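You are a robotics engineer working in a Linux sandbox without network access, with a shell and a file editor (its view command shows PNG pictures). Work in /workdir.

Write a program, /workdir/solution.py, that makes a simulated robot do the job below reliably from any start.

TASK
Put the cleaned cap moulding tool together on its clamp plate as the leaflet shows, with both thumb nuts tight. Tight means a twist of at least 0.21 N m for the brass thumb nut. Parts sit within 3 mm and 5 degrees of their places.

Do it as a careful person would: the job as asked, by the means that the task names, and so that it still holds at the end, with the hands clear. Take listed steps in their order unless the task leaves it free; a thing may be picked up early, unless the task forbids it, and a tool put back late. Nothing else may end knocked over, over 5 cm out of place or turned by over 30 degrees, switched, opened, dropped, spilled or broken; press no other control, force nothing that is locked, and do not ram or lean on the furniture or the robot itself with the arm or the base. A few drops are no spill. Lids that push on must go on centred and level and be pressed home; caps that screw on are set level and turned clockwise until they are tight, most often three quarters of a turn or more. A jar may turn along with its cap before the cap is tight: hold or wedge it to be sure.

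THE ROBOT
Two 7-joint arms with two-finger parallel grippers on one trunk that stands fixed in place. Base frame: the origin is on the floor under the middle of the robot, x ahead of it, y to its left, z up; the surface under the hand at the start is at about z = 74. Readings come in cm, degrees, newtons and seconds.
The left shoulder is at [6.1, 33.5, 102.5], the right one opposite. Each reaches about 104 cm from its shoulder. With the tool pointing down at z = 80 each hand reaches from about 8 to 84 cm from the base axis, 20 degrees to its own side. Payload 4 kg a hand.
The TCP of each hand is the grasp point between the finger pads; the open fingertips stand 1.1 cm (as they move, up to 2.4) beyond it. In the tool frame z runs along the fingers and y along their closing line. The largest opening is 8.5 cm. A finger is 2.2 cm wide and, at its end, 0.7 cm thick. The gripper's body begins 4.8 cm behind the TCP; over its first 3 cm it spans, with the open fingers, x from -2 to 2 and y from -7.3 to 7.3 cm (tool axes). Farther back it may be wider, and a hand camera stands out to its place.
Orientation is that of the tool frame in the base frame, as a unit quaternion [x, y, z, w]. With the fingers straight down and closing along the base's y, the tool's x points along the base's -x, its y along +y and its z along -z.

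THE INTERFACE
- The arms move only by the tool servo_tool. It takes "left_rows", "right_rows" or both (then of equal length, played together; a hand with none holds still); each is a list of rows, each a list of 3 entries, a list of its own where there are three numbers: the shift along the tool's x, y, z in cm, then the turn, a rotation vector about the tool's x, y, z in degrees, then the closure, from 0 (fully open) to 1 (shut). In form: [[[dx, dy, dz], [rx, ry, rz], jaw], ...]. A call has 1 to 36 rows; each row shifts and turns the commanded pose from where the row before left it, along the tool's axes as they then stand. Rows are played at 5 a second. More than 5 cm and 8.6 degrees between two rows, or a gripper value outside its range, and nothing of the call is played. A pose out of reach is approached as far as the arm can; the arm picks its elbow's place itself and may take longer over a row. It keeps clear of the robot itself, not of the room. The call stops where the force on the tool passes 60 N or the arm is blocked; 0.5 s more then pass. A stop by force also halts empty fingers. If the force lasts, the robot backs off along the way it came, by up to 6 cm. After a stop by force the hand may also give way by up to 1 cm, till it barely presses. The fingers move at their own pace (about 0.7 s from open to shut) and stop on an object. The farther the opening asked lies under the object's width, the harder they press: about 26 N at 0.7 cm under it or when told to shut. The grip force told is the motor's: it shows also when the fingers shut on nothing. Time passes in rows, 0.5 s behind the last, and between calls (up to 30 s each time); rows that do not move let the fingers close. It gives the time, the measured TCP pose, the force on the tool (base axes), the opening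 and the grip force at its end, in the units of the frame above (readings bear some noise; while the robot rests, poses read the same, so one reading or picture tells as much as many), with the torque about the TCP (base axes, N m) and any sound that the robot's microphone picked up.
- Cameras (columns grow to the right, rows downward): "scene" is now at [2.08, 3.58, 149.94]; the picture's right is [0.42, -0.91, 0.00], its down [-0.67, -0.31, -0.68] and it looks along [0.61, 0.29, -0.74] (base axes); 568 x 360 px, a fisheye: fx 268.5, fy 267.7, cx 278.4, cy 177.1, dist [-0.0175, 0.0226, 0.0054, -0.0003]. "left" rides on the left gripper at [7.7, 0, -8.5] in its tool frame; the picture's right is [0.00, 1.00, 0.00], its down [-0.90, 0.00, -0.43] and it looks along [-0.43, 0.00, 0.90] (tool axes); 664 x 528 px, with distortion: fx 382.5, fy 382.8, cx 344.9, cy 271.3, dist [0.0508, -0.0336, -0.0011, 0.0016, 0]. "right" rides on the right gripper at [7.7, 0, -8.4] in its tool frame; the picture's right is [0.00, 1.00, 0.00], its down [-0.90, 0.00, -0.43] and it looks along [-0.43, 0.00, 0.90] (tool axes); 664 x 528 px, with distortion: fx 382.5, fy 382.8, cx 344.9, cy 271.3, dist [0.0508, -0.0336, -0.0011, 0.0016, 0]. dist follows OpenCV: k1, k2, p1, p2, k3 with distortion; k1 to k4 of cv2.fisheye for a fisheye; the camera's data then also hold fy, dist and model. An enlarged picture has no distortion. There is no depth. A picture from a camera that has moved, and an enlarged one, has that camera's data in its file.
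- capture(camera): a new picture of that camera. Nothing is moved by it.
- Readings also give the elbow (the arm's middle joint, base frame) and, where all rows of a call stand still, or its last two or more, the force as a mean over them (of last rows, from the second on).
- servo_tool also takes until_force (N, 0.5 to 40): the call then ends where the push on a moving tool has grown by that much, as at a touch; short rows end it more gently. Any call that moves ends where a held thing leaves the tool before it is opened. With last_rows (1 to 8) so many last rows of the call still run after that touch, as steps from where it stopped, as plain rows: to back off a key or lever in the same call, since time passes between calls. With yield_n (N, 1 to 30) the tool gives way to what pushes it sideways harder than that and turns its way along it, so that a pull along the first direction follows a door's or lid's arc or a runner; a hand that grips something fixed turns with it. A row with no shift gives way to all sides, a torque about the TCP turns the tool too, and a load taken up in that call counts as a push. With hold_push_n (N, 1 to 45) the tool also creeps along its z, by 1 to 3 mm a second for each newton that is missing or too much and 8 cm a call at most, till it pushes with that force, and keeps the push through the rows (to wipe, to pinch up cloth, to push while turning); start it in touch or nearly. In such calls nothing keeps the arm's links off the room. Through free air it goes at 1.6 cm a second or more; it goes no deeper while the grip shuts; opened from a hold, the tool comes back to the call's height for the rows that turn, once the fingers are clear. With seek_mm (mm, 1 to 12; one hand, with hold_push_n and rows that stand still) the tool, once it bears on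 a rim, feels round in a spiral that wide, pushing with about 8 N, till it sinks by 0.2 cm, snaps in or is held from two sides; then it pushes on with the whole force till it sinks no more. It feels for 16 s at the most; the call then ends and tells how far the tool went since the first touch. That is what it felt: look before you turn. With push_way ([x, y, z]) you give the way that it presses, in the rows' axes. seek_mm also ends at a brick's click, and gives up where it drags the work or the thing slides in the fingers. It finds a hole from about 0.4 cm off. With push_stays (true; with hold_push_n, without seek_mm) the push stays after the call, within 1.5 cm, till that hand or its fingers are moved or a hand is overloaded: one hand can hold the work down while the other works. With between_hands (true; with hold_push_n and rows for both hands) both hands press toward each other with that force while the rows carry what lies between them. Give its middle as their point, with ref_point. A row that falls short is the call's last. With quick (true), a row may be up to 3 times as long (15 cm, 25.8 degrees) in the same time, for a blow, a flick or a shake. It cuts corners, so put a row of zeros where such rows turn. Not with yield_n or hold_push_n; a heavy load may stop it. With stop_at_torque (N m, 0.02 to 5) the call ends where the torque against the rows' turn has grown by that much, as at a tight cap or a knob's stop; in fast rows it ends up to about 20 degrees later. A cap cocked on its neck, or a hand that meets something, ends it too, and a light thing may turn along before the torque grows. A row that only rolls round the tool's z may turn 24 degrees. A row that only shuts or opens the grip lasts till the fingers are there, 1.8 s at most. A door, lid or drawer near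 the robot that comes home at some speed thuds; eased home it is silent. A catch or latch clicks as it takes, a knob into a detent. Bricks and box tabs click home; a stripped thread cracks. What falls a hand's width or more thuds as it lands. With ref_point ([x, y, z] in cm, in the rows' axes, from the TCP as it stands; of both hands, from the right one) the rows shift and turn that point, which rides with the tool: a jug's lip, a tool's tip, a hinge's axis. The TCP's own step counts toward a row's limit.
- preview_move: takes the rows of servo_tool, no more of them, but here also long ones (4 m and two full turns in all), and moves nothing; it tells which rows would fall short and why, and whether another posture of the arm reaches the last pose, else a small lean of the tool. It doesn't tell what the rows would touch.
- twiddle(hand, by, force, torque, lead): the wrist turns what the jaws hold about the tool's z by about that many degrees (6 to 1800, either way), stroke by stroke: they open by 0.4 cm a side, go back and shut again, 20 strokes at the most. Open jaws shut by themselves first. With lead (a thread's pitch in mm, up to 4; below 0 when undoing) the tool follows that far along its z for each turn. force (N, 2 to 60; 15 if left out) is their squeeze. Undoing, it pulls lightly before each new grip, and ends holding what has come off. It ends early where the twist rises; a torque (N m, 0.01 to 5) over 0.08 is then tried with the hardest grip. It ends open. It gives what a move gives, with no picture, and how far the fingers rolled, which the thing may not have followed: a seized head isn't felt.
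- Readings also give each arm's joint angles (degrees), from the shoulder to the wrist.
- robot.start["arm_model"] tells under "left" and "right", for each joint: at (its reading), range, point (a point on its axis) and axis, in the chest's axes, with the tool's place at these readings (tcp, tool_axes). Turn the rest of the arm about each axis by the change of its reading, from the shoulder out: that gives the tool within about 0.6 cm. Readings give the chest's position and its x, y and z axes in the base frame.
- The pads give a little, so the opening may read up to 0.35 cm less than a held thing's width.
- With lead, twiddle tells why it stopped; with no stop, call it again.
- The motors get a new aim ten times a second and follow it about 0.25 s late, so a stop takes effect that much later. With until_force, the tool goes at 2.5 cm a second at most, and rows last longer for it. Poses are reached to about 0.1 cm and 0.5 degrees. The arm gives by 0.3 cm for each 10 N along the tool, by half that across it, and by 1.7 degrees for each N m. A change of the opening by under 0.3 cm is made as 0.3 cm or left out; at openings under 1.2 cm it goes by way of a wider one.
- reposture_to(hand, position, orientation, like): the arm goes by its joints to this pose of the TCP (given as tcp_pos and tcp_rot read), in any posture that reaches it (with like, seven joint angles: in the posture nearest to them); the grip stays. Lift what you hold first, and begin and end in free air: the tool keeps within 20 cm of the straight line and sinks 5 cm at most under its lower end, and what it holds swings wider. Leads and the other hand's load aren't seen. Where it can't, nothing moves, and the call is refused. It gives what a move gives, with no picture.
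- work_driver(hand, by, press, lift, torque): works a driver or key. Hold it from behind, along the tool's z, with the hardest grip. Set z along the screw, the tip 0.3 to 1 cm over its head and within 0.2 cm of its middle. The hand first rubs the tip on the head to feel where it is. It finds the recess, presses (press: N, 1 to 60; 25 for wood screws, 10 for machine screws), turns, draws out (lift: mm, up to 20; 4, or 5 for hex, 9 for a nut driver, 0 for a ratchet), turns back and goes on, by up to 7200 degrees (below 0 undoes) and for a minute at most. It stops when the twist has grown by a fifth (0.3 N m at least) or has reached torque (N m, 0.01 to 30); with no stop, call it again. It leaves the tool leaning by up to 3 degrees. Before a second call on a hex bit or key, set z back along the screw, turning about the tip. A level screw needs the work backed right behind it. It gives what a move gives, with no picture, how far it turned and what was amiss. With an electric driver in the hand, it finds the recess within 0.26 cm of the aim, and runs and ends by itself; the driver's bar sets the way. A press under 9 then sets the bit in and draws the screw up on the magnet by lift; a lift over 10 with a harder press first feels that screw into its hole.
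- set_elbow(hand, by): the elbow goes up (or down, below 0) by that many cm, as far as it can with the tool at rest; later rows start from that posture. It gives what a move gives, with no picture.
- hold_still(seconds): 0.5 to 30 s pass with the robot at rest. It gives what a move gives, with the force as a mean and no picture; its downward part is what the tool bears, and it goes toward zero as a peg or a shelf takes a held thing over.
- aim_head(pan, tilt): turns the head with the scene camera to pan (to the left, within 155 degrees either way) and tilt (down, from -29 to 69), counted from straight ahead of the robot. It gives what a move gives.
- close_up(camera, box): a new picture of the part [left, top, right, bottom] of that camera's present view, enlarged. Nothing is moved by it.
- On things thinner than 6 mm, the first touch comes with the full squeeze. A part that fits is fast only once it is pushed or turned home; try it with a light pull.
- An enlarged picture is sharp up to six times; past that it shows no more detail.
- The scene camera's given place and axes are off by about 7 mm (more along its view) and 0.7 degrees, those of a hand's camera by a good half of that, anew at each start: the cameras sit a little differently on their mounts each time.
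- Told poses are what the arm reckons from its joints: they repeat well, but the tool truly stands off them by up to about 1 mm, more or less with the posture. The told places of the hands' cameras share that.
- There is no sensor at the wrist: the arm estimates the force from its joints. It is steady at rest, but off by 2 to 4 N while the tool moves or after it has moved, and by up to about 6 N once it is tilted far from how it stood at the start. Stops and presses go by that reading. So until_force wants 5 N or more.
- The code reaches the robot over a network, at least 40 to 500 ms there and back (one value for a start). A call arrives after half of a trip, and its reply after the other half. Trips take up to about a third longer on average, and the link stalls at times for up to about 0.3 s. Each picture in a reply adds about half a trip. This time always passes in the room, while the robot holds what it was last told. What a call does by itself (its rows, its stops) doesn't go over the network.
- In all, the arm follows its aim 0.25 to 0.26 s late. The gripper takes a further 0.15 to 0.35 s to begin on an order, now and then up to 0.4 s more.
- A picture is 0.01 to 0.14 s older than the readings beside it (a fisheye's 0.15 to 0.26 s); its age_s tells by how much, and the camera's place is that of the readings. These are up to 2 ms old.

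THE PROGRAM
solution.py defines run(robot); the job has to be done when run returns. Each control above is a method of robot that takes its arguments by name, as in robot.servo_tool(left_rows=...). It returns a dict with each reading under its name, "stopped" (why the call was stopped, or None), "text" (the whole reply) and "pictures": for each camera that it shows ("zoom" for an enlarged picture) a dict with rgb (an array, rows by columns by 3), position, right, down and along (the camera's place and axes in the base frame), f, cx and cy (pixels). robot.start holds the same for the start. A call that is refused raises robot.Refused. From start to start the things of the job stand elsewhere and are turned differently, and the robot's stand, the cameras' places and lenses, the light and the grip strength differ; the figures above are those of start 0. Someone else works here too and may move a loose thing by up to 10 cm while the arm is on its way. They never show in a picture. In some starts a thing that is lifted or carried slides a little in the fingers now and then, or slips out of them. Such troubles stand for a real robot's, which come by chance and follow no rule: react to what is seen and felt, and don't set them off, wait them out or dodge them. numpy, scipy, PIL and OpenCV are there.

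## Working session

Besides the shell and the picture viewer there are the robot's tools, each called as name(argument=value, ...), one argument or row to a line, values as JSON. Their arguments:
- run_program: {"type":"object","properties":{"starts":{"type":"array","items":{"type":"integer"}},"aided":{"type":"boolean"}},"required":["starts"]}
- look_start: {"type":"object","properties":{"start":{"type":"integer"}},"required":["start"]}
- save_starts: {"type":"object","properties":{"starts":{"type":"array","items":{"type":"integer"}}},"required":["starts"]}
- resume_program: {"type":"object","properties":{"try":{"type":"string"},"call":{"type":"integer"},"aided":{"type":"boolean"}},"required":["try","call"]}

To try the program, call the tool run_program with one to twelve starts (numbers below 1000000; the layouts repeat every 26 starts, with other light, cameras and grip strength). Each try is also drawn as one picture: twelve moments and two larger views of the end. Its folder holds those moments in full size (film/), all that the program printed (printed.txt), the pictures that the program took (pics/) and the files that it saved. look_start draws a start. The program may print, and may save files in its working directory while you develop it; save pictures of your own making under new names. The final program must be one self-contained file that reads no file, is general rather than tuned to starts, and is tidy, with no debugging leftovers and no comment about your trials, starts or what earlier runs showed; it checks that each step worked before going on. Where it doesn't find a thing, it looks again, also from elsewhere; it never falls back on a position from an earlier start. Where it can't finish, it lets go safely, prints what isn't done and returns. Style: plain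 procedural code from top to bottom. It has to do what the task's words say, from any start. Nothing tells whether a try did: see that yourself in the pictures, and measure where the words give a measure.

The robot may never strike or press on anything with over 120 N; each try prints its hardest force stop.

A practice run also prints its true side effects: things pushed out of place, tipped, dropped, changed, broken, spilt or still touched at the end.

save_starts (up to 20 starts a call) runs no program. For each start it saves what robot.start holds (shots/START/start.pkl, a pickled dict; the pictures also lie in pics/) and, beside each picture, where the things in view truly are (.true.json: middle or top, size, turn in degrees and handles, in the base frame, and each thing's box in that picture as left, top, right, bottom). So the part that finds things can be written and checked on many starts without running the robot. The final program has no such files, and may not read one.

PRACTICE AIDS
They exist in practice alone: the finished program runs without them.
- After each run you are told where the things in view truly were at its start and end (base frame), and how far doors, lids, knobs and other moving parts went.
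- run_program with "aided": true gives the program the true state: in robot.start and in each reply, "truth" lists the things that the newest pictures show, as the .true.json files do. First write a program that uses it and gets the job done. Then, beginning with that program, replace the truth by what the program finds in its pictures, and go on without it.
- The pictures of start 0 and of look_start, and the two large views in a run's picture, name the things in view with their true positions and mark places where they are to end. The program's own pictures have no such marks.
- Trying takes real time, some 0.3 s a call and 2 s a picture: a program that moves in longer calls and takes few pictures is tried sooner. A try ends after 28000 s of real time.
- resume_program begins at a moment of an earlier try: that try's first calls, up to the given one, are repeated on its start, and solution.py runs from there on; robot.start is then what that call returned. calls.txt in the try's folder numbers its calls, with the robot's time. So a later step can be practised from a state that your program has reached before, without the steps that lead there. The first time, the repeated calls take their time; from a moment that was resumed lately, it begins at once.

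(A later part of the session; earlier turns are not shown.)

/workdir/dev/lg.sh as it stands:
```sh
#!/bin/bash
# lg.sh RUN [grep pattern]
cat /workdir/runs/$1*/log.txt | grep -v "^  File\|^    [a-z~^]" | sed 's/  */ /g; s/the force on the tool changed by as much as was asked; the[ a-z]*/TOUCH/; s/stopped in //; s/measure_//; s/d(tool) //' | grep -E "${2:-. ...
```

run_program(
  starts=[1,2,3,4],
)

```text
start 1: the program ran to its end; ended at 873 s after 425 calls; force stops 0; side effects: none; picture: runs/014_start1/film.png
truly, at the start (base frame, cm): ejector plate middle [53.7, 28.5, 76.5], turned -90.0 degrees; retainer plate middle [52.2, 3.0, 76.4], turned -90.0 degrees; core plate middle [63.2, 28.5, 76.8], turned -90.0 degrees; cavity plate middle [73.0, 28.5, 77.0], turned -90.0 degrees; riser block middle [54.1, 17.3, 77.2], turned 85.0 degrees; ejector pin middle [74.0, -19.9, 78.4], turned -90.0 degrees; return spring middle [74.4, -10.2, 76.3], turned 71.0 degrees; core insert middle [69.9, -15.3, 76.2], turned 145.0 degrees; stripper ring middle [68.6, -24.7, 75.6], turned 115.0 degrees; cavity insert middle [50.7, -8.2, 76.2], turned -19.0 degrees; riser block middle [50.7, -17.6, 77.2], turned 120.0 degrees; ejector pin middle [74.0, -30.7, 78.4], turned -90.0 degrees; return spring middle [74.0, -25.3, 76.3], turned -90.0 degrees; core insert middle [65.1, -19.0, 76.2], turned 11.0 degrees; stripper ring middle [82.0, -23.1, 74.4], turned -131.0 degrees; cavity insert middle [44.4, -37.1, 75.0], turned 40.0 degrees
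truly, at the end (base frame, cm): ejector plate middle [64.2, 3.1, 77.1], turned -90.0 degrees; retainer plate middle [64.2, 3.0, 78.0], turned -90.0 degrees; core plate middle [64.2, 3.0, 81.4], turned -90.0 degrees; cavity plate middle [64.2, 3.0, 83.2], turned -90.0 degrees; riser block middle [64.2, 12.0, 78.6], turned 90.0 degrees; cavity insert middle [64.2, -0.7, 84.2], turned -19.0 degrees; riser block middle [64.2, -6.0, 78.6], turned 90.0 degrees; cavity insert middle [51.9, -10.8, 76.9], turned -45.0 degrees; locating ring middle [51.9, -25.5, 75.7], turned -29.0 degrees; brass thumb nut middle [58.6, -25.2, 75.9], turned 5.0 degrees; brass thumb nut middle [69.4, -30.9, 75.9], turned -162.0 degrees; blue t-shirt middle [59.3, -47.1, 78.6], its own corners (two of the hem, then the upper outer ends) [[63.6, -37.3, 74.2], [61.7, -40.5, 74.1], [55.3, -37.4, 77.1], [56.7, -37.5, 74.4]], the middle of its top edge [57.2, -53.0, 81.9], 12% lying open; folded blue t-shirt middle [63.1, -74.9, 76.9], turned -89.0 degrees; folded blue t-shirt middle [64.8, -74.4, 74.9], turned -91.0 degrees
Trying again: the cavity insert is no longer where it was.
Trying again: the cavity insert is no longer where it was.
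Trying again: the cavity insert is no longer where it was.
Trying again: the cavity insert has slid too far in the fingers.
Trying again: the cavity insert is no longer where it was.
Trying again: the cavity insert is no longer where it was.
Trying again: the cavity insert is no longer where it was.
Trying again: the cavity insert is no longer where it was.
Trying again: the cavity insert is no longer where it was.
Stopped: the cavity insert could not be fitted. Not fitted: cavity insert, locating ring, thumb nut, thumb nut.

start 2: the program ran to its end; ended at 848 s after 397 calls; force stops 0; side effects: none; picture: runs/014_start2/film.png
truly, at the start (base frame, cm): ejector plate middle [53.7, 28.5, 76.5], turned -90.0 degrees; retainer plate middle [52.2, 3.0, 76.4], turned -90.0 degrees; core plate middle [63.2, 28.5, 76.8], turned -90.0 degrees; cavity plate middle [73.0, 28.5, 77.0], turned -90.0 degrees; riser block middle [55.7, 15.9, 77.2], turned -5.0 degrees; ejector pin middle [74.0, -19.9, 78.4], turned -90.0 degrees; return spring middle [74.4, -10.5, 76.3], turned 167.0 degrees; core insert middle [60.5, -11.7, 76.2], turned 6.0 degrees; stripper ring middle [70.1, -25.2, 75.6], turned 126.0 degrees; cavity insert middle [60.4, -19.9, 76.2], turned -90.0 degrees; riser block middle [54.9, -14.0, 77.2], turned 27.0 degrees; ejector pin middle [74.0, -30.7, 78.4], turned -90.0 degrees; return spring middle [74.0, -25.3, 76.3], turned -90.0 degrees; core insert middle [67.2, -19.9, 76.2], turned -90.0 degrees; stripper ring middle [43.3, -37.8, 74.4], turned 13.0 degrees; cavity insert middle [83.1, -23.5, 75.0], turned -166.0 degrees
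truly, at the end (base frame, cm): ejector plate middle [64.2, 3.0, 77.1], turned -90.0 degrees; retainer plate middle [64.2, 3.1, 78.0], turned -90.0 degrees; core plate middle [64.2, 3.0, 81.4], turned -90.0 degrees; cavity plate middle [64.2, 3.1, 83.2], turned -90.0 degrees; riser block middle [64.3, 12.1, 78.6], turned -90.0 degrees; ejector pin middle [64.2, 6.6, 80.3], turned -88.0 degrees; core insert middle [64.2, 6.6, 82.5], turned -24.0 degrees; stripper ring middle [64.3, 6.6, 82.6], turned 96.0 degrees; cavity insert middle [60.4, -19.9, 76.2], turned -90.0 degrees; riser block middle [64.3, -6.0, 78.6], turned -90.0 degrees; ejector pin middle [64.2, -0.6, 80.3], turned -58.0 degrees; core insert middle [64.3, -0.6, 82.5], turned -60.0 degrees; stripper ring middle [64.3, -0.6, 82.6], turned 133.0 degrees; cavity insert middle [83.1, -23.5, 75.0], turned -166.0 degrees; sprue bush middle [71.4, -2.9, 76.8], turned -56.0 degrees; locating ring middle [60.4, -25.3, 75.7], turned -90.0 degrees
Trying again: the fingers missed the core insert.
Trying again: the sprue bush is no longer where it was.
Trying again: the sprue bush is no longer where it was.
Trying again: the sprue bush is no longer where it was.
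Trying again: the sprue bush is no longer where it was.
Trying again: the sprue bush is no longer where it was.
Trying again: the sprue bush is no longer where it was.
Trying again: the sprue bush is no longer where it was.
Trying again: the sprue bush is no longer where it was.
Trying again: the sprue bush is no longer where it was.
Trying again: the sprue bush is no longer where it was.
Stopped: the sprue bush could not be fitted. Not fitted: sprue bush, cavity insert, cavity insert, locating ring, thumb nut, thumb nut.

start 3: the program ran to its end; ended at 1671 s after 579 calls; force stops 0; side effects: none; picture: runs/014_start3/film.png
truly, at the start (base frame, cm): ejector plate middle [53.7, 28.5, 76.5], turned -90.0 degrees; retainer plate middle [52.2, 3.0, 76.4], turned -90.0 degrees; core plate middle [63.2, 28.5, 76.8], turned -90.0 degrees; cavity plate middle [73.0, 28.5, 77.0], turned -90.0 degrees; riser block middle [56.1, 14.6, 77.2], turned 178.0 degrees; ejector pin middle [74.0, -19.9, 78.4], turned -90.0 degrees; return spring middle [66.4, -15.6, 76.3], turned 149.0 degrees; core insert middle [75.3, 8.2, 76.2], turned -14.0 degrees; stripper ring middle [67.2, -25.3, 75.6], turned -90.0 degrees; cavity insert middle [60.4, -19.9, 76.2], turned -90.0 degrees; riser block middle [53.4, -8.7, 77.2], turned 8.0 degrees; ejector pin middle [74.0, -30.7, 78.4], turned -90.0 degrees; return spring middle [72.0, -25.1, 76.3], turned -14.0 degrees; core insert middle [68.9, -20.5, 76.2], turned -106.0 degrees; stripper ring middle [78.3, -24.6, 75.2], turned 24.0 degrees; cavity insert middle [69.2, -30.3, 76.2], turned -96.0 degrees
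truly, at the end (base frame, cm): ejector plate middle [64.3, 3.0, 77.1], turned -90.0 degrees; retainer plate middle [64.2, 3.0, 78.0], turned -91.0 degrees; core plate middle [64.3, 3.0, 81.4], turned -90.0 degrees; cavity plate middle [64.3, 3.0, 83.2], turned -90.0 degrees; riser block middle [64.3, 12.0, 78.6], turned 90.0 degrees; ejector pin middle [64.3, 6.6, 80.3], turned -85.0 degrees; core insert middle [64.3, 6.5, 82.5], turned -75.0 degrees; stripper ring middle [64.3, -0.6, 82.6], turned -91.0 degrees; cavity insert middle [64.3, 6.6, 84.2], turned -136.0 degrees; riser block middle [64.2, -6.0, 78.6], turned -90.0 degrees; ejector pin middle [64.3, -0.6, 80.3], turned -60.0 degrees; core insert middle [64.3, -0.6, 82.5], turned -106.0 degrees; stripper ring middle [64.3, 6.5, 82.6], turned 136.0 degrees; cavity insert middle [64.3, -0.6, 84.2], turned -101.0 degrees; locating ring middle [64.3, 3.0, 84.7], turned -90.0 degrees; brass thumb nut middle [64.2, -6.0, 84.9], turned -157.0 degrees
Trying again: the thumb nut is no longer where it was.
Trying again: the fingers missed the thumb nut.
Trying again: the fingers missed the thumb nut.
Trying again: the fingers missed the thumb nut.
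Trying again: the thumb nut is not seen on its stud.
Trying again: the fingers missed the thumb nut.
Trying again: the fingers missed the thumb nut.
Trying again: the fingers missed the thumb nut.
Trying again: the fingers missed the thumb nut.
Trying again: the fingers missed the thumb nut.
Trying again: the fingers missed the thumb nut.
The tool is assembled and both thumb nuts are tight.

start 4: the program ran to its end; ended at 977 s after 510 calls; force stops 0; side effects: none; picture: runs/014_start4/film.png
truly, at the start (base frame, cm): ejector plate middle [58.7, 28.5, 76.5], turned -90.0 degrees; retainer plate middle [57.2, 3.0, 76.4], turned -90.0 degrees; core plate middle [68.2, 28.5, 76.8], turned -90.0 degrees; cavity plate middle [78.0, 28.5, 77.0], turned -90.0 degrees; riser block middle [59.0, 13.6, 77.2], turned 76.0 degrees; ejector pin middle [79.0, -19.9, 78.4], turned -90.0 degrees; return spring middle [76.7, 14.6, 76.3], turned -148.0 degrees; core insert middle [63.1, -17.6, 76.2], turned 130.0 degrees; stripper ring middle [57.8, -25.3, 75.6], turned 138.0 degrees; cavity insert middle [66.0, -25.7, 76.2], turned 3.0 degrees; riser block middle [57.2, -9.8, 77.2], turned -90.0 degrees; ejector pin middle [79.0, -30.7, 78.4], turned -90.0 degrees; return spring middle [76.6, -23.6, 76.3], turned -30.0 degrees; core insert middle [72.2, -23.5, 76.2], turned -142.0 degrees; stripper ring middle [83.1, -37.5, 74.4], turned -122.0 degrees; cavity insert middle [49.8, -32.4, 75.0], turned 93.0 degrees
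truly, at the end (base frame, cm): ejector plate middle [69.3, 3.1, 77.1], turned -90.0 degrees; retainer plate middle [69.3, 3.1, 78.0], turned -90.0 degrees; core plate middle [69.2, 3.0, 81.4], turned -90.0 degrees; cavity plate middle [69.3, 3.1, 83.2], turned -90.0 degrees; riser block middle [69.2, 12.1, 78.6], turned 90.0 degrees; ejector pin middle [69.2, 6.7, 80.3], turned -74.0 degrees; core insert middle [69.2, 6.6, 82.5], turned 102.0 degrees; stripper ring middle [69.3, 6.6, 82.6], turned 8.0 degrees; cavity insert middle [69.3, -0.5, 84.2], turned -26.0 degrees; riser block middle [69.3, -6.0, 78.6], turned -90.0 degrees; ejector pin middle [69.2, -0.6, 80.3], turned -60.0 degrees; core insert middle [69.3, -0.5, 82.5], turned 174.0 degrees; stripper ring middle [69.3, -0.5, 82.6], turned -57.0 degrees; cavity insert middle [46.3, -19.1, 75.6], turned -178.0 degrees; sprue bush middle [69.3, 3.1, 84.0], turned 122.0 degrees; locating ring middle [55.4, -15.2, 75.7], turned -161.0 degrees
Trying again: the fingers missed the stripper ring.
Trying again: the fingers missed the stripper ring.
Trying again: the stripper ring slipped out of the fingers.
Trying again: the cavity insert slipped out of the fingers.
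Trying again: the cavity insert is no longer where it was.
Trying again: the cavity insert is no longer where it was.
Trying again: the cavity insert is no longer where it was.
Trying again: the cavity insert is no longer where it was.
Trying again: the cavity insert is no longer where it was.
Trying again: the cavity insert is no longer where it was.
Trying again: the cavity insert is no longer where it was.
Trying again: the cavity insert is no longer where it was.
Trying again: the cavity insert is no longer where it was.
Trying again: the cavity insert is no longer where it was.
Stopped: the cavity insert could not be fitted. Not fitted: cavity insert, locating ring, thumb nut, thumb nut.
```

```bash
cd /workdir; dev/lg.sh 014_start1 | sed -n '/part 17/,$p' | grep -v " res " | cut -c1-200 | head -60; echo; dev/lg.sh 014_start2 | sed -n '/part 15/,$p' | grep -v " res " | cut -c1-200 | head -12
```

```text
 293 626.1 == part 17 cavity insert 3.6 cpu 54
 293 626.1 PICK cavity insert [40.12 -0.84 74.91] lean 0 left cost 0.1 [89.7 0. ] -> [64.2 6.6 86.8 89.8 -0. 0. ]
 296 630.9 fit locate cavity insert q0.24 [ 0. -0.02 -0. ] r [-0. -0. -0.] px/cm 78
 296 630.9 fit locate cavity insert q0.18 [-0.01 -0. 0.01] r [-0.01 0.01 0. ] px/cm 79
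 296 630.9 PRINT Trying again: the cavity insert is no longer where it was.
 296 630.9 SEARCH cavity insert [40.07 -0.72 74.91]
 305 642.6 found [(array([40.12, -0.8 , 74.91]), 0, 0.68)]
 305 642.6 PICK cavity insert [40.12 -0.8 74.91] lean 0 left cost 0.1 [90. -0.] -> [64.2 6.6 86.8 89.8 -0. 0. ]
 308 647.4 fit locate cavity insert q0.28 [-0.01 -0.01 0. ] r [-0. 0. 0.] px/cm 77
 308 647.4 fit locate cavity insert q0.17 [-0.01 -0.01 -0. ] r [ 0. -0. -0.] px/cm 79
 308 647.4 PRINT Trying again: the cavity insert is no longer where it was.
 308 647.4 SEARCH cavity insert [40.07 -0.73 74.91]
 317 659.0 found [(array([40.11, -0.84, 74.9 ]), 0, 0.67)]
 317 659.0 PICK cavity insert [40.11 -0.84 74.9 ] lean 0 left cost 0.1 [90.1 0. ] -> [64.2 6.6 86.8 89.8 -0. 0. ]
 320 663.9 fit locate cavity insert q0.28 [ 0. -0.01 -0. ] r [ 0.01 -0.01 -0. ] px/cm 77
 320 663.9 fit locate cavity insert q0.19 [-0. -0. 0.] r [-0. 0. 0.] px/cm 79
 320 663.9 PRINT Trying again: the cavity insert is no longer where it was.
 320 663.9 SEARCH cavity insert [40.05 -0.72 74.91]
 329 675.6 found [(array([40.12, -0.84, 74.91]), 0, 0.68)]
 329 675.6 PICK cavity insert [40.12 -0.84 74.91] lean 0 left cost 0.1 [90. 0.] -> [64.2 6.6 86.8 89.8 -0. 0. ]
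 332 680.6 fit locate cavity insert q0.31 [-0.02 -0.01 0. ] r [-0. 0. 0.] px/cm 77
 332 680.6 fit locate cavity insert q0.17 [-0.01 -0. 0. ] r [ 0.01 0. -0. ] px/cm 78
 335 686.7 gap 3.32 w 3.4 hold err [-0.02 0. 0.05] elbow [ 28.49 15. 133.1 ] J [39.7, 43.4, -7.6, 98.9, 8.5, 38.5, 38.2]
 337 690.7 fit held cavity insert q0.08 [-0.03 0. 0. ] r [ 0.01 -0.21 0. ] px/cm 71
 337 690.7 fit held cavity insert q0.39 [0.01 0.01 0.01] r [0. 0.87 0. ] px/cm 74
 337 690.7 hold moved [-0.34 0.01 -0.69] [ 0. -23.13 0. ]
 337 690.7 fit assembly clamp plate q0.63 [ 0.03 -0.02 -0.01] r [-0. 0. -0.16] px/cm 43
 339 694.0 fit held cavity insert q0.43 [ 0.03 0.01 -0. ] r [ 0.02 -0.26 0.01] px/cm 85
 339 694.0 fit held cavity insert q0.40 [-0.03 0. 0.02] r [-0.01 -1.37 -0.01] px/cm 86
 339 694.0 hold moved [ 0.03 0.01 -0. ] [ 0.02 -0.26 0.01]
 339 694.0 fit assembly clamp plate q0.73 [ 0.02 0.01 -0.01] r [ 0.01 0. -0.02] px/cm 47
 339 694.0 PRINT Trying again: the cavity insert has slid too far in the fingers.
 339 694.0 SETDOWN cavity insert [ 52.18 -11.06 75.07] lean 0
 341 701.3 servo_tool {'until_force': 5} STOP row 8 (left hand): TOUCH| F [-0.8, -1.2, 0.8] M [0.23, -0.01, 0.18] z [52.43, -10.21, 78.74] gap 3.32 | 
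 341 701.3 release cavity insert in frame [-14. 12.01 0.61] F [-0.8 -1.2 0.8] gap 3.32
 343 704.7 PICK cavity insert [ 52.17 -11.07 76.09] lean 0 left cost 0.0 [90. -0.] -> [64.2 6.5 86.8 90. -0. 0. ]
 346 708.0 fit locate cavity insert q0.19 [-0.03 -0.01 0. ] r [ 0. 0. -0.] px/cm 76
 346 708.0 fit locate cavity insert q0.13 [ 0.02 -0.01 0. ] r [-0. 0. -0.] px/cm 77
 346 708.0 PRINT Trying again: the cavity insert is no longer where it was.
 346 708.0 SEARCH cavity insert [ 52.42 -10.39 76.09]
 356 724.6 found [(array([52.68, -9.34, 76.13]), 180, 0.92)]
 356 724.6 PICK cavity insert [52.68 -9.34 76.13] lean 180 left cost 4.8 [224.8 50. ] -> [ 51.1 -12.2 77.8 45. -40. 0. ]
 360 738.1 fit locate cavity insert q0.73 [ 0.01 -0.02 -0.02] r [ 0.01 -0.02 0.01] px/cm 72
 360 738.1 fit locate cavity insert q0.54 [ 0.01 -0.02 0.02] r [ 0. -0.02 0. ] px/cm 73
 363 744.7 gap 3.4 w 3.4 hold err [-0.05 0. 0.01] elbow [ 11.3 -8.53 106.91] J [83.9, 83.2, 63.2, 51.6, -15.0, 73.8, -97.8]
 363 744.7 SETDOWN cavity insert [ 51.46 -11.79 76.77] lean 90
 366 756.9 release cavity insert in frame [-14.79 12.68 1.62] F [-1.7 0.7 -0.4] gap 3.4
 368 760.3 SEARCH cavity insert [ 52.23 -11.14 76.87]
 378 775.8 found [(array([ 52.12, -10.73, 76.07]), 0, 0.59)]
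 378 775.8 PICK cavity insert [ 52.12 -10.73 76.07] lean 0 left cost 0.2 [89.8 -0. ] -> [64.2 6.5 86.8 90. -0. 0. ]
 382 785.6 fit locate cavity insert q0.23 [-0. -0. 0.01] r [-0. -0. -0.] px/cm 77
 382 785.6 fit locate cavity insert q0.11 [-0. 0. -0.] r [-0. -0. -0.] px/cm 78
 382 785.6 PRINT Trying again: the cavity insert is no longer where it was.
 382 785.6 SEARCH cavity insert [ 52.12 -10.67 76.07]
 392 801.3 found [(array([ 51.97, -10.76, 76.2 ]), 16, 0.6)]
 392 801.3 PICK cavity insert [ 51.97 -10.76 76.2 ] lean 16 left cost 0.3 [41.2 15.9] -> [64.2 6.5 86.8 90. -0. 0. ]
 396 815.6 fit locate cavity insert q0.27 [ 0.01 -0.01 0.04] r [0.63 0.7 0.18] px/cm 70
 396 815.6 PRINT Trying again: the cavity insert is no longer where it was.
 396 815.6 SEARCH cavity insert [ 51.9 -10.79 76.16]
 406 831.6 found [(array([ 52.12, -10.62, 76.12]), 0, 0.59)]

 284 634.0 == part 15 sprue bush 0.0 cpu 67
 284 634.0 PICK sprue bush [71.45 -2.95 76.72] lean 0 right cost 0.7 [-179.7 10. ] -> [ 64.2 2.8 87.1 -104.8 10. -0. ]
 288 644.8 fit locate sprue bush q0.62 [ 0.06 -0. -0.02] r [ 0.02 -0.01 0. ] px/cm 97
 288 644.8 fit locate sprue bush q0.13 [ 0.01 -0.03 0. ] r [-0.03 -0.01 -0. ] px/cm 97
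 288 644.8 PRINT Trying again: the sprue bush is no longer where it was.
 288 644.8 SEARCH sprue bush [71.51 -2.88 76.75]
 297 658.7 found [(array([71.46, -2.96, 76.72]), 0, 0.74)]
 297 658.7 PICK sprue bush [71.46 -2.96 76.72] lean 0 right cost 0.5 [-179.9 10. ] -> [ 64.2 2.8 87.1 -104.8 10. -0. ]
 300 665.9 fit locate sprue bush q0.61 [ 0.05 0.01 -0.02] r [ 0.03 -0. 0.01] px/cm 97
 300 665.9 fit locate sprue bush q0.13 [-0.02 0. -0. ] r [ 0.01 -0.02 0. ] px/cm 96
 300 665.9 PRINT Trying again: the sprue bush is no longer where it was.
 300 665.9 SEARCH sprue bush [71.51 -2.84 76.75]
```

```bash
cd /workdir; dev/lg.sh 014_start3 | sed -n '/part 19/,$p' | grep -v " res \|hold moved" | cut -c1-250 | head -70
```

```text
 328 646.7 == part 19 thumb nut -9.0 cpu 63
 328 646.7 PICK thumb nut [ 45.88 -33.86 75.27] lean 49 right cost 6.3 [-163. -0.9] -> [ 52.2 -10.3 78.4 -90.1 -40. -0. ]
 331 653.1 fit locate thumb nut q0.12 [-0.03 0.01 -0. ] r [-1.48 -0.18 0.01] px/cm 98
 331 653.1 PRINT Trying again: the thumb nut is no longer where it was.
 331 653.1 SEARCH thumb nut [ 45.85 -33.57 75.27]
 340 664.3 found [(array([ 53.37, -21.76, 75.82]), 0, 0.92), (array([ 45.8 , -33.68, 75.17]), 49, 0.78)]
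 340 664.3 PICK thumb nut [ 45.8 -33.68 75.17] lean 49 left cost 0.7 [181.8 49.1] -> [ 52.2 -11. 78.1 89.9 0. 0. ]
 344 682.3 fit locate thumb nut q0.68 [ 0.08 -0.02 -0.06] r [0.33 1.48 0.41] px/cm 79
 348 689.1 PRINT Trying again: the fingers missed the thumb nut.
 348 689.1 SEARCH thumb nut [ 45.69 -33.84 75.27]
 358 705.2 found [(array([ 53.37, -21.76, 75.82]), 0, 0.92), (array([ 45.78, -33.69, 75.12]), 48, 0.79)]
 358 705.2 PICK thumb nut [ 45.78 -33.69 75.12] lean 48 left cost 1.8 [169. 47.] -> [ 52.2 -11. 78.1 89.9 0. 0. ]
 362 721.8 fit locate thumb nut q0.65 [ 0.05 0.01 -0.08] r [0.87 1.18 0.76] px/cm 81
 366 728.2 PRINT Trying again: the fingers missed the thumb nut.
 366 728.2 SEARCH thumb nut [ 45.69 -33.82 75.22]
 376 744.8 found [(array([ 53.37, -21.76, 75.82]), 0, 0.92), (array([ 45.72, -33.6 , 75.15]), 48, 0.79)]
 376 744.8 PICK thumb nut [ 45.72 -33.6 75.15] lean 48 left cost 0.5 [176.7 47.7] -> [ 52.2 -11. 78.1 89.9 0. 0. ]
 380 759.5 fit locate thumb nut q0.63 [ 0.02 -0.02 -0.07] r [-0.74 0.76 -0.79] px/cm 86
 383 764.6 gap 2.73 w 2.96 hold err [ 0. 0. -0.01] elbow [ 10.71 -6.9 114.93] J [84.1, 72.5, 18.8, 54.4, 41.1, 46.3, -104.1]
 383 764.6 SETDOWN thumb nut [ 52.2 -11.02 75.04] lean 0
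 385 772.7 release thumb nut in frame [-14.04 11.85 0.02] F [-1.4 0.3 4.1] gap 2.73
 387 776.2 PICK thumb nut [ 53.37 -21.76 75.82] lean 0 right cost 0.3 [-90.1 -0. ] -> [ 64.2 -6. 88. -90.1 -0. -0. ]
 391 785.2 fit locate thumb nut q0.56 [-0.03 -0.01 -0.01] r [0. 0.01 0. ] px/cm 84
 391 785.2 fit locate thumb nut q0.23 [ 0.01 -0. -0. ] r [-0. 0. 0.] px/cm 84
 395 791.3 PRINT Trying again: the fingers missed the thumb nut.
 395 791.3 SEARCH thumb nut [ 53.36 -21.85 75.83]
 404 801.8 found [(array([ 52.33, -11.05, 75.8 ]), 0, 0.79), (array([ 53.46, -21.82, 75.85]), 0, 0.94)]
 404 801.8 PICK thumb nut [ 53.46 -21.82 75.85] lean 0 right cost 0.1 [-89.7 -0. ] -> [ 64.2 -6. 88. -90.1 -0. -0. ]
 407 806.2 fit locate thumb nut q0.53 [-0.02 -0.01 -0.02] r [-0.01 0.02 0. ] px/cm 84
 407 806.2 fit locate thumb nut q0.21 [0.01 0.01 0. ] r [ 0.02 -0. -0. ] px/cm 84
 410 811.3 gap 2.73 w 2.96 hold err [ 0.03 0. -0.04] elbow [ 38.79 -43.79 126.48] J [-16.9, 55.8, -52.1, 96.4, 52.4, 55.1, 35.1]
 412 814.2 fit held thumb nut q0.71 [ 0.02 0.04 -0.04] r [-0.02 -0.09 -0. ] px/cm 73
 412 814.2 fit held thumb nut q0.72 [-0.01 0.04 -0.03] r [-0.01 -3.6 0. ] px/cm 73
 412 814.2 fit assembly clamp plate q0.73 [ 0.02 0. -0.01] r [ 0. -0. -0.05] px/cm 43
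 416 885.0 twiddle {'hand': 'right', 'by': 1800, 'force': 20, 'lead': 1.25, 'torque': 0.4} STOP | F [-0.1, -0.2, 0.7] M [-0.06, -0.08, 0.04] z [64.15, -5.88, 87.53] gap 4.15 | fingers rolled: 940.0 / strokes: 6
 418 945.6 twiddle {'hand': 'right', 'by': 1800, 'force': 20, 'lead': 1.25, 'torque': 0.4} STOP | F [-0.4, 0.4, 1.3] M [-0.22, -0.05, 0.1] z [64.15, -5.96, 86.97] gap 4.15 | fingers rolled: 740.0 / strokes: 5
 420 1000.3 twiddle {'hand': 'right', 'by': 1800, 'force': 20, 'lead': 1.25, 'torque': 0.4} STOP the twist at the wrist rose to the torque asked for | F [0.9, -0.5, 0.7] M [-0.03, 0.11, 0.23] z [64.16, -5.96, 87.13] gap 4.15 | fingers rolled: 515.0 /
 422 1002.2 fit height_over_seat clamp plate q0.25 [ 0.06 0.05 -0.02] r [-0. 0. 0.] px/cm 46
 422 1002.2 fit height_over_seat thumb nut q0.24 [-0.04 -0.01 -0.06] r [-0.01 0.07 -0. ] px/cm 78
 422 1002.2 fit height_over_seat thumb nut q0.41 [-0.04 -0.01 -0.08] r [-0.04 -0.02 -0. ] px/cm 79
 422 1002.2 fit height_over_seat thumb nut q0.47 [-0.02 -0.02 -0.02] r [ 0. -0.01 -0. ] px/cm 80
 422 1002.2 fit height_over_seat thumb nut q0.44 [-0.02 -0.02 0.06] r [-0.04 0.19 -0. ] px/cm 80
 422 1002.2 fit height_over_seat thumb nut q0.32 [-0. -0.01 0.07] r [-0.05 -0.04 -0. ] px/cm 81
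 422 1002.2 fit height_over_seat thumb nut q0.24 [ 0.03 -0.01 0.08] r [-0.02 -0.07 -0. ] px/cm 81
 422 1002.2 fit height_over_seat thumb nut q0.15 [0.02 0. 0.04] r [ 0.02 -0.05 0. ] px/cm 82
 422 1002.2 fit height_over_seat thumb nut q0.11 [ 0.01 -0. 0.03] r [-0.02 -0.03 -0. ] px/cm 83
 422 1002.2 fit height_over_seat thumb nut q0.07 [-0. -0.01 -0. ] r [-0.02 -0.01 -0. ] px/cm 83
 422 1002.2 fit height_over_seat thumb nut q0.07 [-0.02 -0. -0.04] r [0.01 0.01 0. ] px/cm 84
 422 1002.2 fit height_over_seat thumb nut q0.10 [-0.01 0.02 -0.01] r [ 0.02 -0. 0. ] px/cm 85
 422 1002.2 fit height_over_seat thumb nut q0.10 [0.02 0.01 0.05] r [ 0.01 -0. 0. ] px/cm 85
 422 1002.2 fit height_over_seat thumb nut q0.06 [-0. 0.01 -0.01] r [-0. -0.02 -0. ] px/cm 86
 422 1002.2 SEAT thumb nut 0.3186327137403566
 424 1033.7 twiddle {'hand': 'right', 'by': 1800, 'force': 20, 'lead': 1.25, 'torque': 0.4} STOP the twist at the wrist rose to the torque asked for | F [0.3, 0.4, 0.2] M [-0.14, -0.02, 0.02] z [64.11, -5.94, 87.31] gap 4.21 | fingers rolled: 105.0 /
 426 1035.5 fit height_over_seat clamp plate q0.70 [-0.06 -0.04 0.01] r [ 0. -0. 0.09] px/cm 46
 426 1035.5 fit height_over_seat thumb nut q0.70 [ 0.04 -0.02 0.01] r [-0.03 -0.02 0. ] px/cm 65
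 426 1035.5 fit height_over_seat thumb nut q0.71 [ 0.05 -0.02 0.09] r [-0.03 0.01 0. ] px/cm 66
 426 1035.5 fit height_over_seat thumb nut q0.31 [ 0.02 -0. 0.04] r [-0.03 -0.05 -0. ] px/cm 66
 426 1035.5 fit height_over_seat thumb nut q0.20 [ 0.01 -0. 0.02] r [-0.03 -0.04 -0. ] px/cm 67
 426 1035.5 fit height_over_seat thumb nut q0.11 [ 0.01 -0.01 0.02] r [-0.02 -0.01 0. ] px/cm 67
 426 1035.5 fit height_over_seat thumb nut q0.10 [-0.01 -0.01 -0.02] r [-0.03 0.01 0. ] px/cm 68
 426 1035.5 fit height_over_seat thumb nut q0.12 [-0.01 -0.01 -0.02] r [-0.02 0.01 0. ] px/cm 68
 426 1035.5 fit height_over_seat thumb nut q0.17 [-0.02 -0.01 -0.03] r [-0.02 0.01 0. ] px/cm 69
 426 1035.5 fit height_over_seat thumb nut q0.17 [ 0.01 -0.02 0.03] r [-0.02 -0.01 -0. ] px/cm 69
 426 1035.5 fit height_over_seat thumb nut q0.10 [ 0.01 -0.01 0.02] r [ 0.01 0. -0. ] px/cm 70
 426 1035.5 fit height_over_seat thumb nut q0.08 [0.01 0.01 0.03] r [ 0. -0.01 -0. ] px/cm 70
 426 1035.5 fit height_over_seat thumb nut q0.01 [ 0.01 -0. 0.03] r [ 0. -0.01 -0. ] px/cm 71
 426 1035.5 fit height_over_seat thumb nut q0.00 [ 0.01 -0. 0.02] r [ 0. -0.01 -0. ] px/cm 71
 426 1035.5 SEAT thumb nut None
 426 1035.5 PRINT Trying again: the thumb nut is not seen on its stud.
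 429 1042.0 fit height_over_seat clamp plate q0.59 [-0.01 -0. 0.01] r [-0.02 -0. 0.06] px/cm 52
```

```bash
cd /workdir; for d in runs/014*; do echo $d $(ls -l --time-style=+%T $d | awk 'NR>1{print $6}' | sort | sed -n '2p;$p') $(tail -1 $d/log.txt) pics $(ls $d/pics/*.png | wc -l); done; ls -l --time-style=+%T runs/014_start3/job_*.pkl | awk '{printf "%s ", $6}'; echo; ls -l --time-style=+%T runs/014_start1/job_*.pkl | awk '{printf "%s ", $6}'; nproc; uptime; dev/lg.sh 014_start3 | grep -E "gap [0-9.]+ w|twiddle|SEAT|part" | cut -c1-60 | tr '\n' '|'
```

```text
runs/014_start1 00:00:00 23:59:47 425 872.9 end cpu 75 pics 117
runs/014_start2 00:00:00 23:59:57 397 848.1 end cpu 81 pics 122
runs/014_start3 00:00:00 23:59:53 579 1671.0 end cpu 113 pics 145
runs/014_start4 00:00:00 23:59:42 510 977.4 end cpu 171 pics 153
23:59:26 00:00:54 00:01:52 00:02:38 00:03:20 00:05:29 00:06:31 00:08:57 00:10:10 00:11:06 00:12:05 00:13:04 00:14:05 00:15:47 00:16:55 00:17:44 00:18:46 00:20:24 00:21:09 00:53:06 
23:59:26 00:00:36 00:01:37 00:03:50 00:04:49 00:05:34 00:06:36 00:07:26 00:08:20 00:09:24 00:10:22 00:11:13 00:12:03 00:12:59 00:14:22 00:15:28 00:17:10 2
 01:10:02 up  4:14,  0 users,  load average: 0.16, 0.06, 0.02
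 36 45.3 == part 1 riser block -9.0 cpu 25| 42 80.0 gap 5.6 w 5.6 hold err [-0.03 0. -0.1 ] elbow [ 21.| 51 103.2 SEAT riser block 0.007399632424608171| 51 103.2 == part 2 riser block 9.0 cpu 26| 57 114.8 gap 5.6 w 5.6 hold err [-0.03 0. -0.08] elbow [ 33| 66 136.9 SEAT riser block -0.044596856057339096| 66 136.9 == part 3 ejector plate 0.0 cpu 28| 72 146.8 gap 4.99 w 5.0 hold err [-0.03 0. 0.1 ] elbow [ 34| 80 163.9 SEAT ejector plate 0.11468019057691947| 80 163.9 == part 4 ejector pin -3.6 cpu 30| 87 179.1 gap 0.81 w 0.8 hold err [0.08 0. 0.06] elbow [ 42.| 95 192.9 SEAT ejector pin -0.014699238666963765| 95 192.9 == part 5 ejector pin 3.6 cpu 31| 101 202.3 gap 0.81 w 0.8 hold err [0.05 0. 0. ] elbow [ 43.| 112 234.4 SEAT ejector pin 0.02244230970191552| 112 234.4 == part 6 retainer plate 0.0 cpu 33| 119 248.8 gap 4.99 w 5.0 hold err [ 0.08 0. -0.04] elbow [ | 127 266.0 SEAT retainer plate 0.07264328765720052| 127 266.0 == part 7 return spring -6.0 cpu 35| 134 280.9 gap 1.45 w 1.49 hold err [-0.1 0. -0.08] elbow [ | 152 319.9 SEAT return spring 0.005780881856523479| 152 319.9 == part 8 return spring 6.0 cpu 39| 159 337.3 gap 1.48 w 1.49 hold err [-0.02 0. 0.02] elbow [ | 170 356.0 SEAT return spring 0.03179912407313168| 170 356.0 == part 9 core plate 0.0 cpu 42| 176 365.9 gap 5.6 w 5.6 hold err [0.04 0. 0.03] elbow [ 39.| 184 384.0 SEAT core plate 0.046559936709059| 184 384.0 == part 10 core insert -3.6 cpu 44| 191 399.0 gap 1.71 w 1.8 hold err [-0.08 0. 0.06] elbow [ 4| 199 412.5 SEAT core insert -0.030870959532819597| 199 412.5 == part 11 core insert 3.6 cpu 47| 206 427.8 gap 1.71 w 1.8 hold err [-0.02 0. -0.06] elbow [ | 214 440.9 SEAT core insert -0.03438462049143709| 214 440.9 == part 12 stripper ring -3.6 cpu 49| 221 454.7 gap 2.67 w 2.7 hold err [ 0.04 0. -0.06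] elbow [ | 229 467.8 SEAT stripper ring 0.034065301360840294| 229 467.8 == part 13 stripper ring 3.6 cpu 51| 235 478.6 gap 2.64 w 2.7 hold err [-0.05 0. 0.04] elbow [ 4| 246 505.0 gap 2.64 w 2.7 hold err [0.01 0. 0.11] elbow [ 36| 254 518.0 SEAT stripper ring -0.05645818583587925| 254 518.0 == part 14 cavity plate 0.0 cpu 54| 260 529.0 gap 5.6 w 5.6 hold err [-0.03 0. 0. ] elbow [ 44.| 268 546.1 SEAT cavity plate 0.03959052584731637| 268 546.1 == part 15 sprue bush 0.0 cpu 57| 274 556.2 gap 1.57 w 1.6 hold err [-0.1 0. 0.03] elbow [ 39| 282 569.8 SEAT sprue bush -0.011505707421108013| 282 569.8 == part 16 cavity insert -3.6 cpu 58| 289 583.5 gap 3.36 w 3.4 hold err [-0.07 0. 0.06] elbow [ 4| 297 596.8 SEAT cavity insert -0.04760591966854122| 297 596.8 == part 17 cavity insert 3.6 cpu 60| 303 606.3 gap 3.39 w 3.4 hold err [0.08 0. 0.13] elbow [ 40| 314 623.3 SEAT cavity insert -0.026964432476290767| 314 623.3 == part 18 locating ring 0.0 cpu 62| 320 633.5 gap 3.19 w 3.2 hold err [-0.04 0. -0.01] elbow [ | 328 646.7 SEAT locating ring 0.011106646554139843| 328 646.7 == part 19 thumb nut -9.0 cpu 63| 383 764.6 gap 2.73 w 2.96 hold err [ 0. 0. -0.01] elbow [ 1| 410 811.3 gap 2.73 w 2.96 hold err [ 0.03 0. -0.04] elbow [| 416 885.0 twiddle {'hand': 'right', 'by': 1800, 'force': 20| 418 945.6 twiddle {'hand': 'right', 'by': 1800, 'force': 20| 420 1000.3 twiddle {'hand': 'right', 'by': 1800, 'force': 2| 422 1002.2 SEAT thumb nut 0.3186327137403566| 424 1033.7 twiddle {'hand': 'right', 'by': 1800, 'force': 2| 426 1035.5 SEAT thumb nut None| 429 1042.0 SEAT thumb nut 0.0815023145785716| 435 1051.5 gap 2.81 w 2.96 hold err [-0.04 0. 0.03] elbow [| 436 1083.8 twiddle {'hand': 'right', 'by': 1800, 'force': 2| 438 1085.6 SEAT thumb nut 0.29923484884324125| 440 1151.5 twiddle {'hand':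 'right', 'by': 1800, 'force': 2| 442 1213.8 twiddle {'hand': 'right', 'by': 1800, 'force': 2| 444 1215.6 SEAT thumb nut 0.18034580853701243| 446 1263.5 twiddle {'hand': 'right', 'by': 1800, 'force': 2| 448 1265.4 SEAT thumb nut 0.054482257893738506| 448 1265.4 == part 20 thumb nut 9.0 cpu 103| 563 1461.1 gap 2.73 w 2.96 hold err [-0.03 0. 0.04] elbow [| 572 1536.5 twiddle {'hand': 'left', 'by': 1800, 'force': 20| 574 1597.1 twiddle {'hand': 'left', 'by': 1800, 'force': 20| 576 1664.0 twiddle {'hand': 'left', 'by': 1800, 'force': 20| 578 1665.8 SEAT thumb nut 0.09236678916767005|
```

```bash
cd /workdir; for s in 1 2 3 4; do echo start $s; dev/lg.sh 014_start$s | grep -E "gap [0-9.]+ w" | awk '{printf "%.2f ", $4-$6}'; echo; dev/lg.sh 014_start$s | grep -E "seek_mm|PRINT|== part" | grep -B1 -v "== part" | grep -v "^--" | cut -c1-130 | uniq -f2 | head -16; done; dev/lg.sh 014_start2 " res " | awk '{$1="";$2="";print}' | head -12
```

```text
start 1
0.01 0.01 0.00 0.00 0.00 0.00 0.06 0.02 0.01 -0.04 0.01 -0.01 -0.01 0.01 0.00 -0.08 0.00 -0.08 0.00 
 68 144.7 == part 3 ejector plate 0.0 cpu 21
 81 187.6 servo_tool {'hold_push_n': 10, 'seek_mm': 3} STOP | F [-9.2, -5.8, 3.4] M [-0.33, 0.31, 0.38] z [64.17, 3.1, 79.01] gap 
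 293 626.1 == part 17 cavity insert 3.6 cpu 54
 296 630.9 PRINT Trying again: the cavity insert is no longer where it was.
 339 694.0 PRINT Trying again: the cavity insert has slid too far in the fingers.
 346 708.0 PRINT Trying again: the cavity insert is no longer where it was.
 424 867.7 PRINT Stopped: the cavity insert could not be fitted. Not fitted: cavity insert, locating ring, thumb nut, thumb nut.
start 2
0.01 0.01 -0.01 -0.01 -0.01 -0.01 0.07 -0.02 0.01 0.00 0.00 -0.02 -0.02 0.01 
 80 180.9 == part 4 ejector pin -3.6 cpu 30
 94 217.9 servo_tool {'hold_push_n': 10, 'seek_mm': 3} STOP row 3 (right hand): it sank and bears again, or is held from two sides
 101 227.6 == part 5 ejector pin 3.6 cpu 32
 114 260.1 servo_tool {'hold_push_n': 10, 'seek_mm': 3} STOP row 3 (right hand): it sank and bears again, or is held from two side
 118 264.7 == part 6 retainer plate 0.0 cpu 34
 132 313.2 servo_tool {'hold_push_n': 10, 'seek_mm': 3} STOP | F [-1.6, -4.5, 4.2] M [0.12, -0.32, 0.66] z [64.17, 3.12, 79.63] ga
 136 318.6 == part 7 return spring -6.0 cpu 37
 150 351.4 servo_tool {'hold_push_n': 10, 'seek_mm': 3} STOP row 3 (right hand): it sank and bears again, or is held from two side
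 154 356.4 == part 8 return spring 6.0 cpu 39
 172 412.9 servo_tool {'hold_push_n': 10, 'seek_mm': 3} STOP row 3 (left hand): it sank and bears again, or is held from two sides
 190 450.3 == part 10 core insert -3.6 cpu 55
 198 468.3 PRINT Trying again: the fingers missed the core insert.
 221 507.2 == part 11 core insert 3.6 cpu 58
 234 535.7 servo_tool {'hold_push_n': 10, 'seek_mm': 3} STOP row 3 (right hand): it sank and bears again, or is held from two side
 266 595.2 == part 14 cavity plate 0.0 cpu 65
 280 629.0 servo_tool {'hold_push_n': 10, 'seek_mm': 3} STOP row 3 (left hand): it sank and bears again, or is held from two sides
start 3
0.00 0.00 -0.01 0.01 0.01 -0.01 -0.04 -0.01 0.00 -0.09 -0.09 -0.03 -0.06 -0.06 0.00 -0.03 -0.04 -0.01 -0.01 -0.23 -0.23 -0.15 -0.23 
 95 192.9 == part 5 ejector pin 3.6 cpu 31
 108 230.1 servo_tool {'hold_push_n': 10, 'seek_mm': 3} STOP | F [1.6, -0.6, 9.8] M [-0.29, 0.29, 0.06] z [64.04, 6.31, 83.74] gap
 127 266.0 == part 7 return spring -6.0 cpu 35
 145 305.1 servo_tool {'hold_push_n': 10, 'seek_mm': 3} STOP row 3 (right hand): it sank and bears again, or is held from two side
 152 319.9 == part 8 return spring 6.0 cpu 39
 166 350.7 servo_tool {'hold_push_n': 10, 'seek_mm': 3} STOP row 3 (left hand): it sank and bears again, or is held from two sides
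 297 596.8 == part 17 cavity insert 3.6 cpu 60
 310 619.4 servo_tool {'hold_push_n': 10, 'seek_mm': 3} STOP row 3 (right hand): it sank and bears again, or is held from two side
 328 646.7 == part 19 thumb nut -9.0 cpu 63
 331 653.1 PRINT Trying again: the thumb nut is no longer where it was.
 348 689.1 PRINT Trying again: the fingers missed the thumb nut.
 426 1035.5 PRINT Trying again: the thumb nut is not seen on its stud.
 448 1265.4 == part 20 thumb nut 9.0 cpu 103
 456 1282.8 PRINT Trying again: the fingers missed the thumb nut.
 570 1473.6 servo_tool {'hold_push_n': 10, 'seek_mm': 3} STOP row 3 (left hand): it sank and bears again, or is held from two side
 578 1665.8 PRINT The tool is assembled and both thumb nuts are tight.
start 4
-0.01 -0.01 0.00 0.01 0.01 0.00 0.00 0.00 -0.01 -0.04 -0.04 -0.11 -0.11 -0.03 -0.01 -0.01 -0.08 0.00 
 68 132.7 == part 3 ejector plate 0.0 cpu 25
 81 172.3 servo_tool {'hold_push_n': 10, 'seek_mm': 3} STOP | F [-7.7, -5.9, 6.5] M [-0.13, -0.04, -0.19] z [69.33, 3.0, 78.99] ga
 137 288.6 == part 7 return spring -6.0 cpu 57
 155 330.7 servo_tool {'hold_push_n': 10, 'seek_mm': 3} STOP row 3 (right hand): it sank and bears again, or is held from two side
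 225 476.4 == part 12 stripper ring -3.6 cpu 105
 232 488.9 PRINT Trying again: the fingers missed the stripper ring.
 271 548.7 == part 13 stripper ring 3.6 cpu 110
 278 560.0 PRINT Trying again: the stripper ring slipped out of the fingers.
 334 665.7 == part 16 cavity insert -3.6 cpu 133
 344 686.7 PRINT Trying again: the cavity insert slipped out of the fingers.
 375 751.9 servo_tool {'hold_push_n': 10, 'seek_mm': 3} STOP row 3 (right hand): it sank and bears again, or is held from two side
 379 756.4 == part 17 cavity insert 3.6 cpu 156
 383 766.7 PRINT Trying again: the cavity insert is no longer where it was.
 509 972.3 PRINT Stopped: the cavity insert could not be fitted. Not fitted: cavity insert, locating ring, thumb nut, thumb nut.
  res [ 0.06 0.07 -0.05] [ 0.03 0.15 -0.18] F [-0.8 -1. 2. ]
  res [-0.03 -0.02 -0.07] [0.14 0.07 0.28] F [ 0.8 -1.4 1.3]
  res [0.05 0.06 0.26] [-0.1 0.06 -0.21] F [-1. 1.6 5.1]
  res [ 0.04 0.09 -0.08] [-0.21 0.33 -0.16] F [ 0.3 -0.8 3. ]
  res [-0.05 0.01 -0.1 ] [ 0.12 -0.17 -0.09] F [ 0.4 -1.7 0.5]
  res [0. 0.01 0.28] [ 0.12 -0.01 -0.17] F [-2.8 2.8 6.4]
  res [-0.08 -0.05 -0.07] [-0.01 0.16 0.04] F [-0.8 -0.6 2.7]
  res [0.01 0.07 0.03] [-0.15 -0.02 0.11] F [-0.7 -0.5 -3.5]
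  res [ 0.04 0.06 -0.03] [ 0.21 -0.04 -0.23] F [1. 2.2 0.9]
  res [-0.04 -0.01 -0.04] [ 0.13 0.02 -0.15] F [1.2 1.9 1.4]
  res [0. 0. 0.24] [-0. 0. 0.] F [-0.3 0.8 4.5]
  res [-0.01 0.02 -0.03] [-0.04 0.24 -0.29] F [1.1 2.1 2.1]
```

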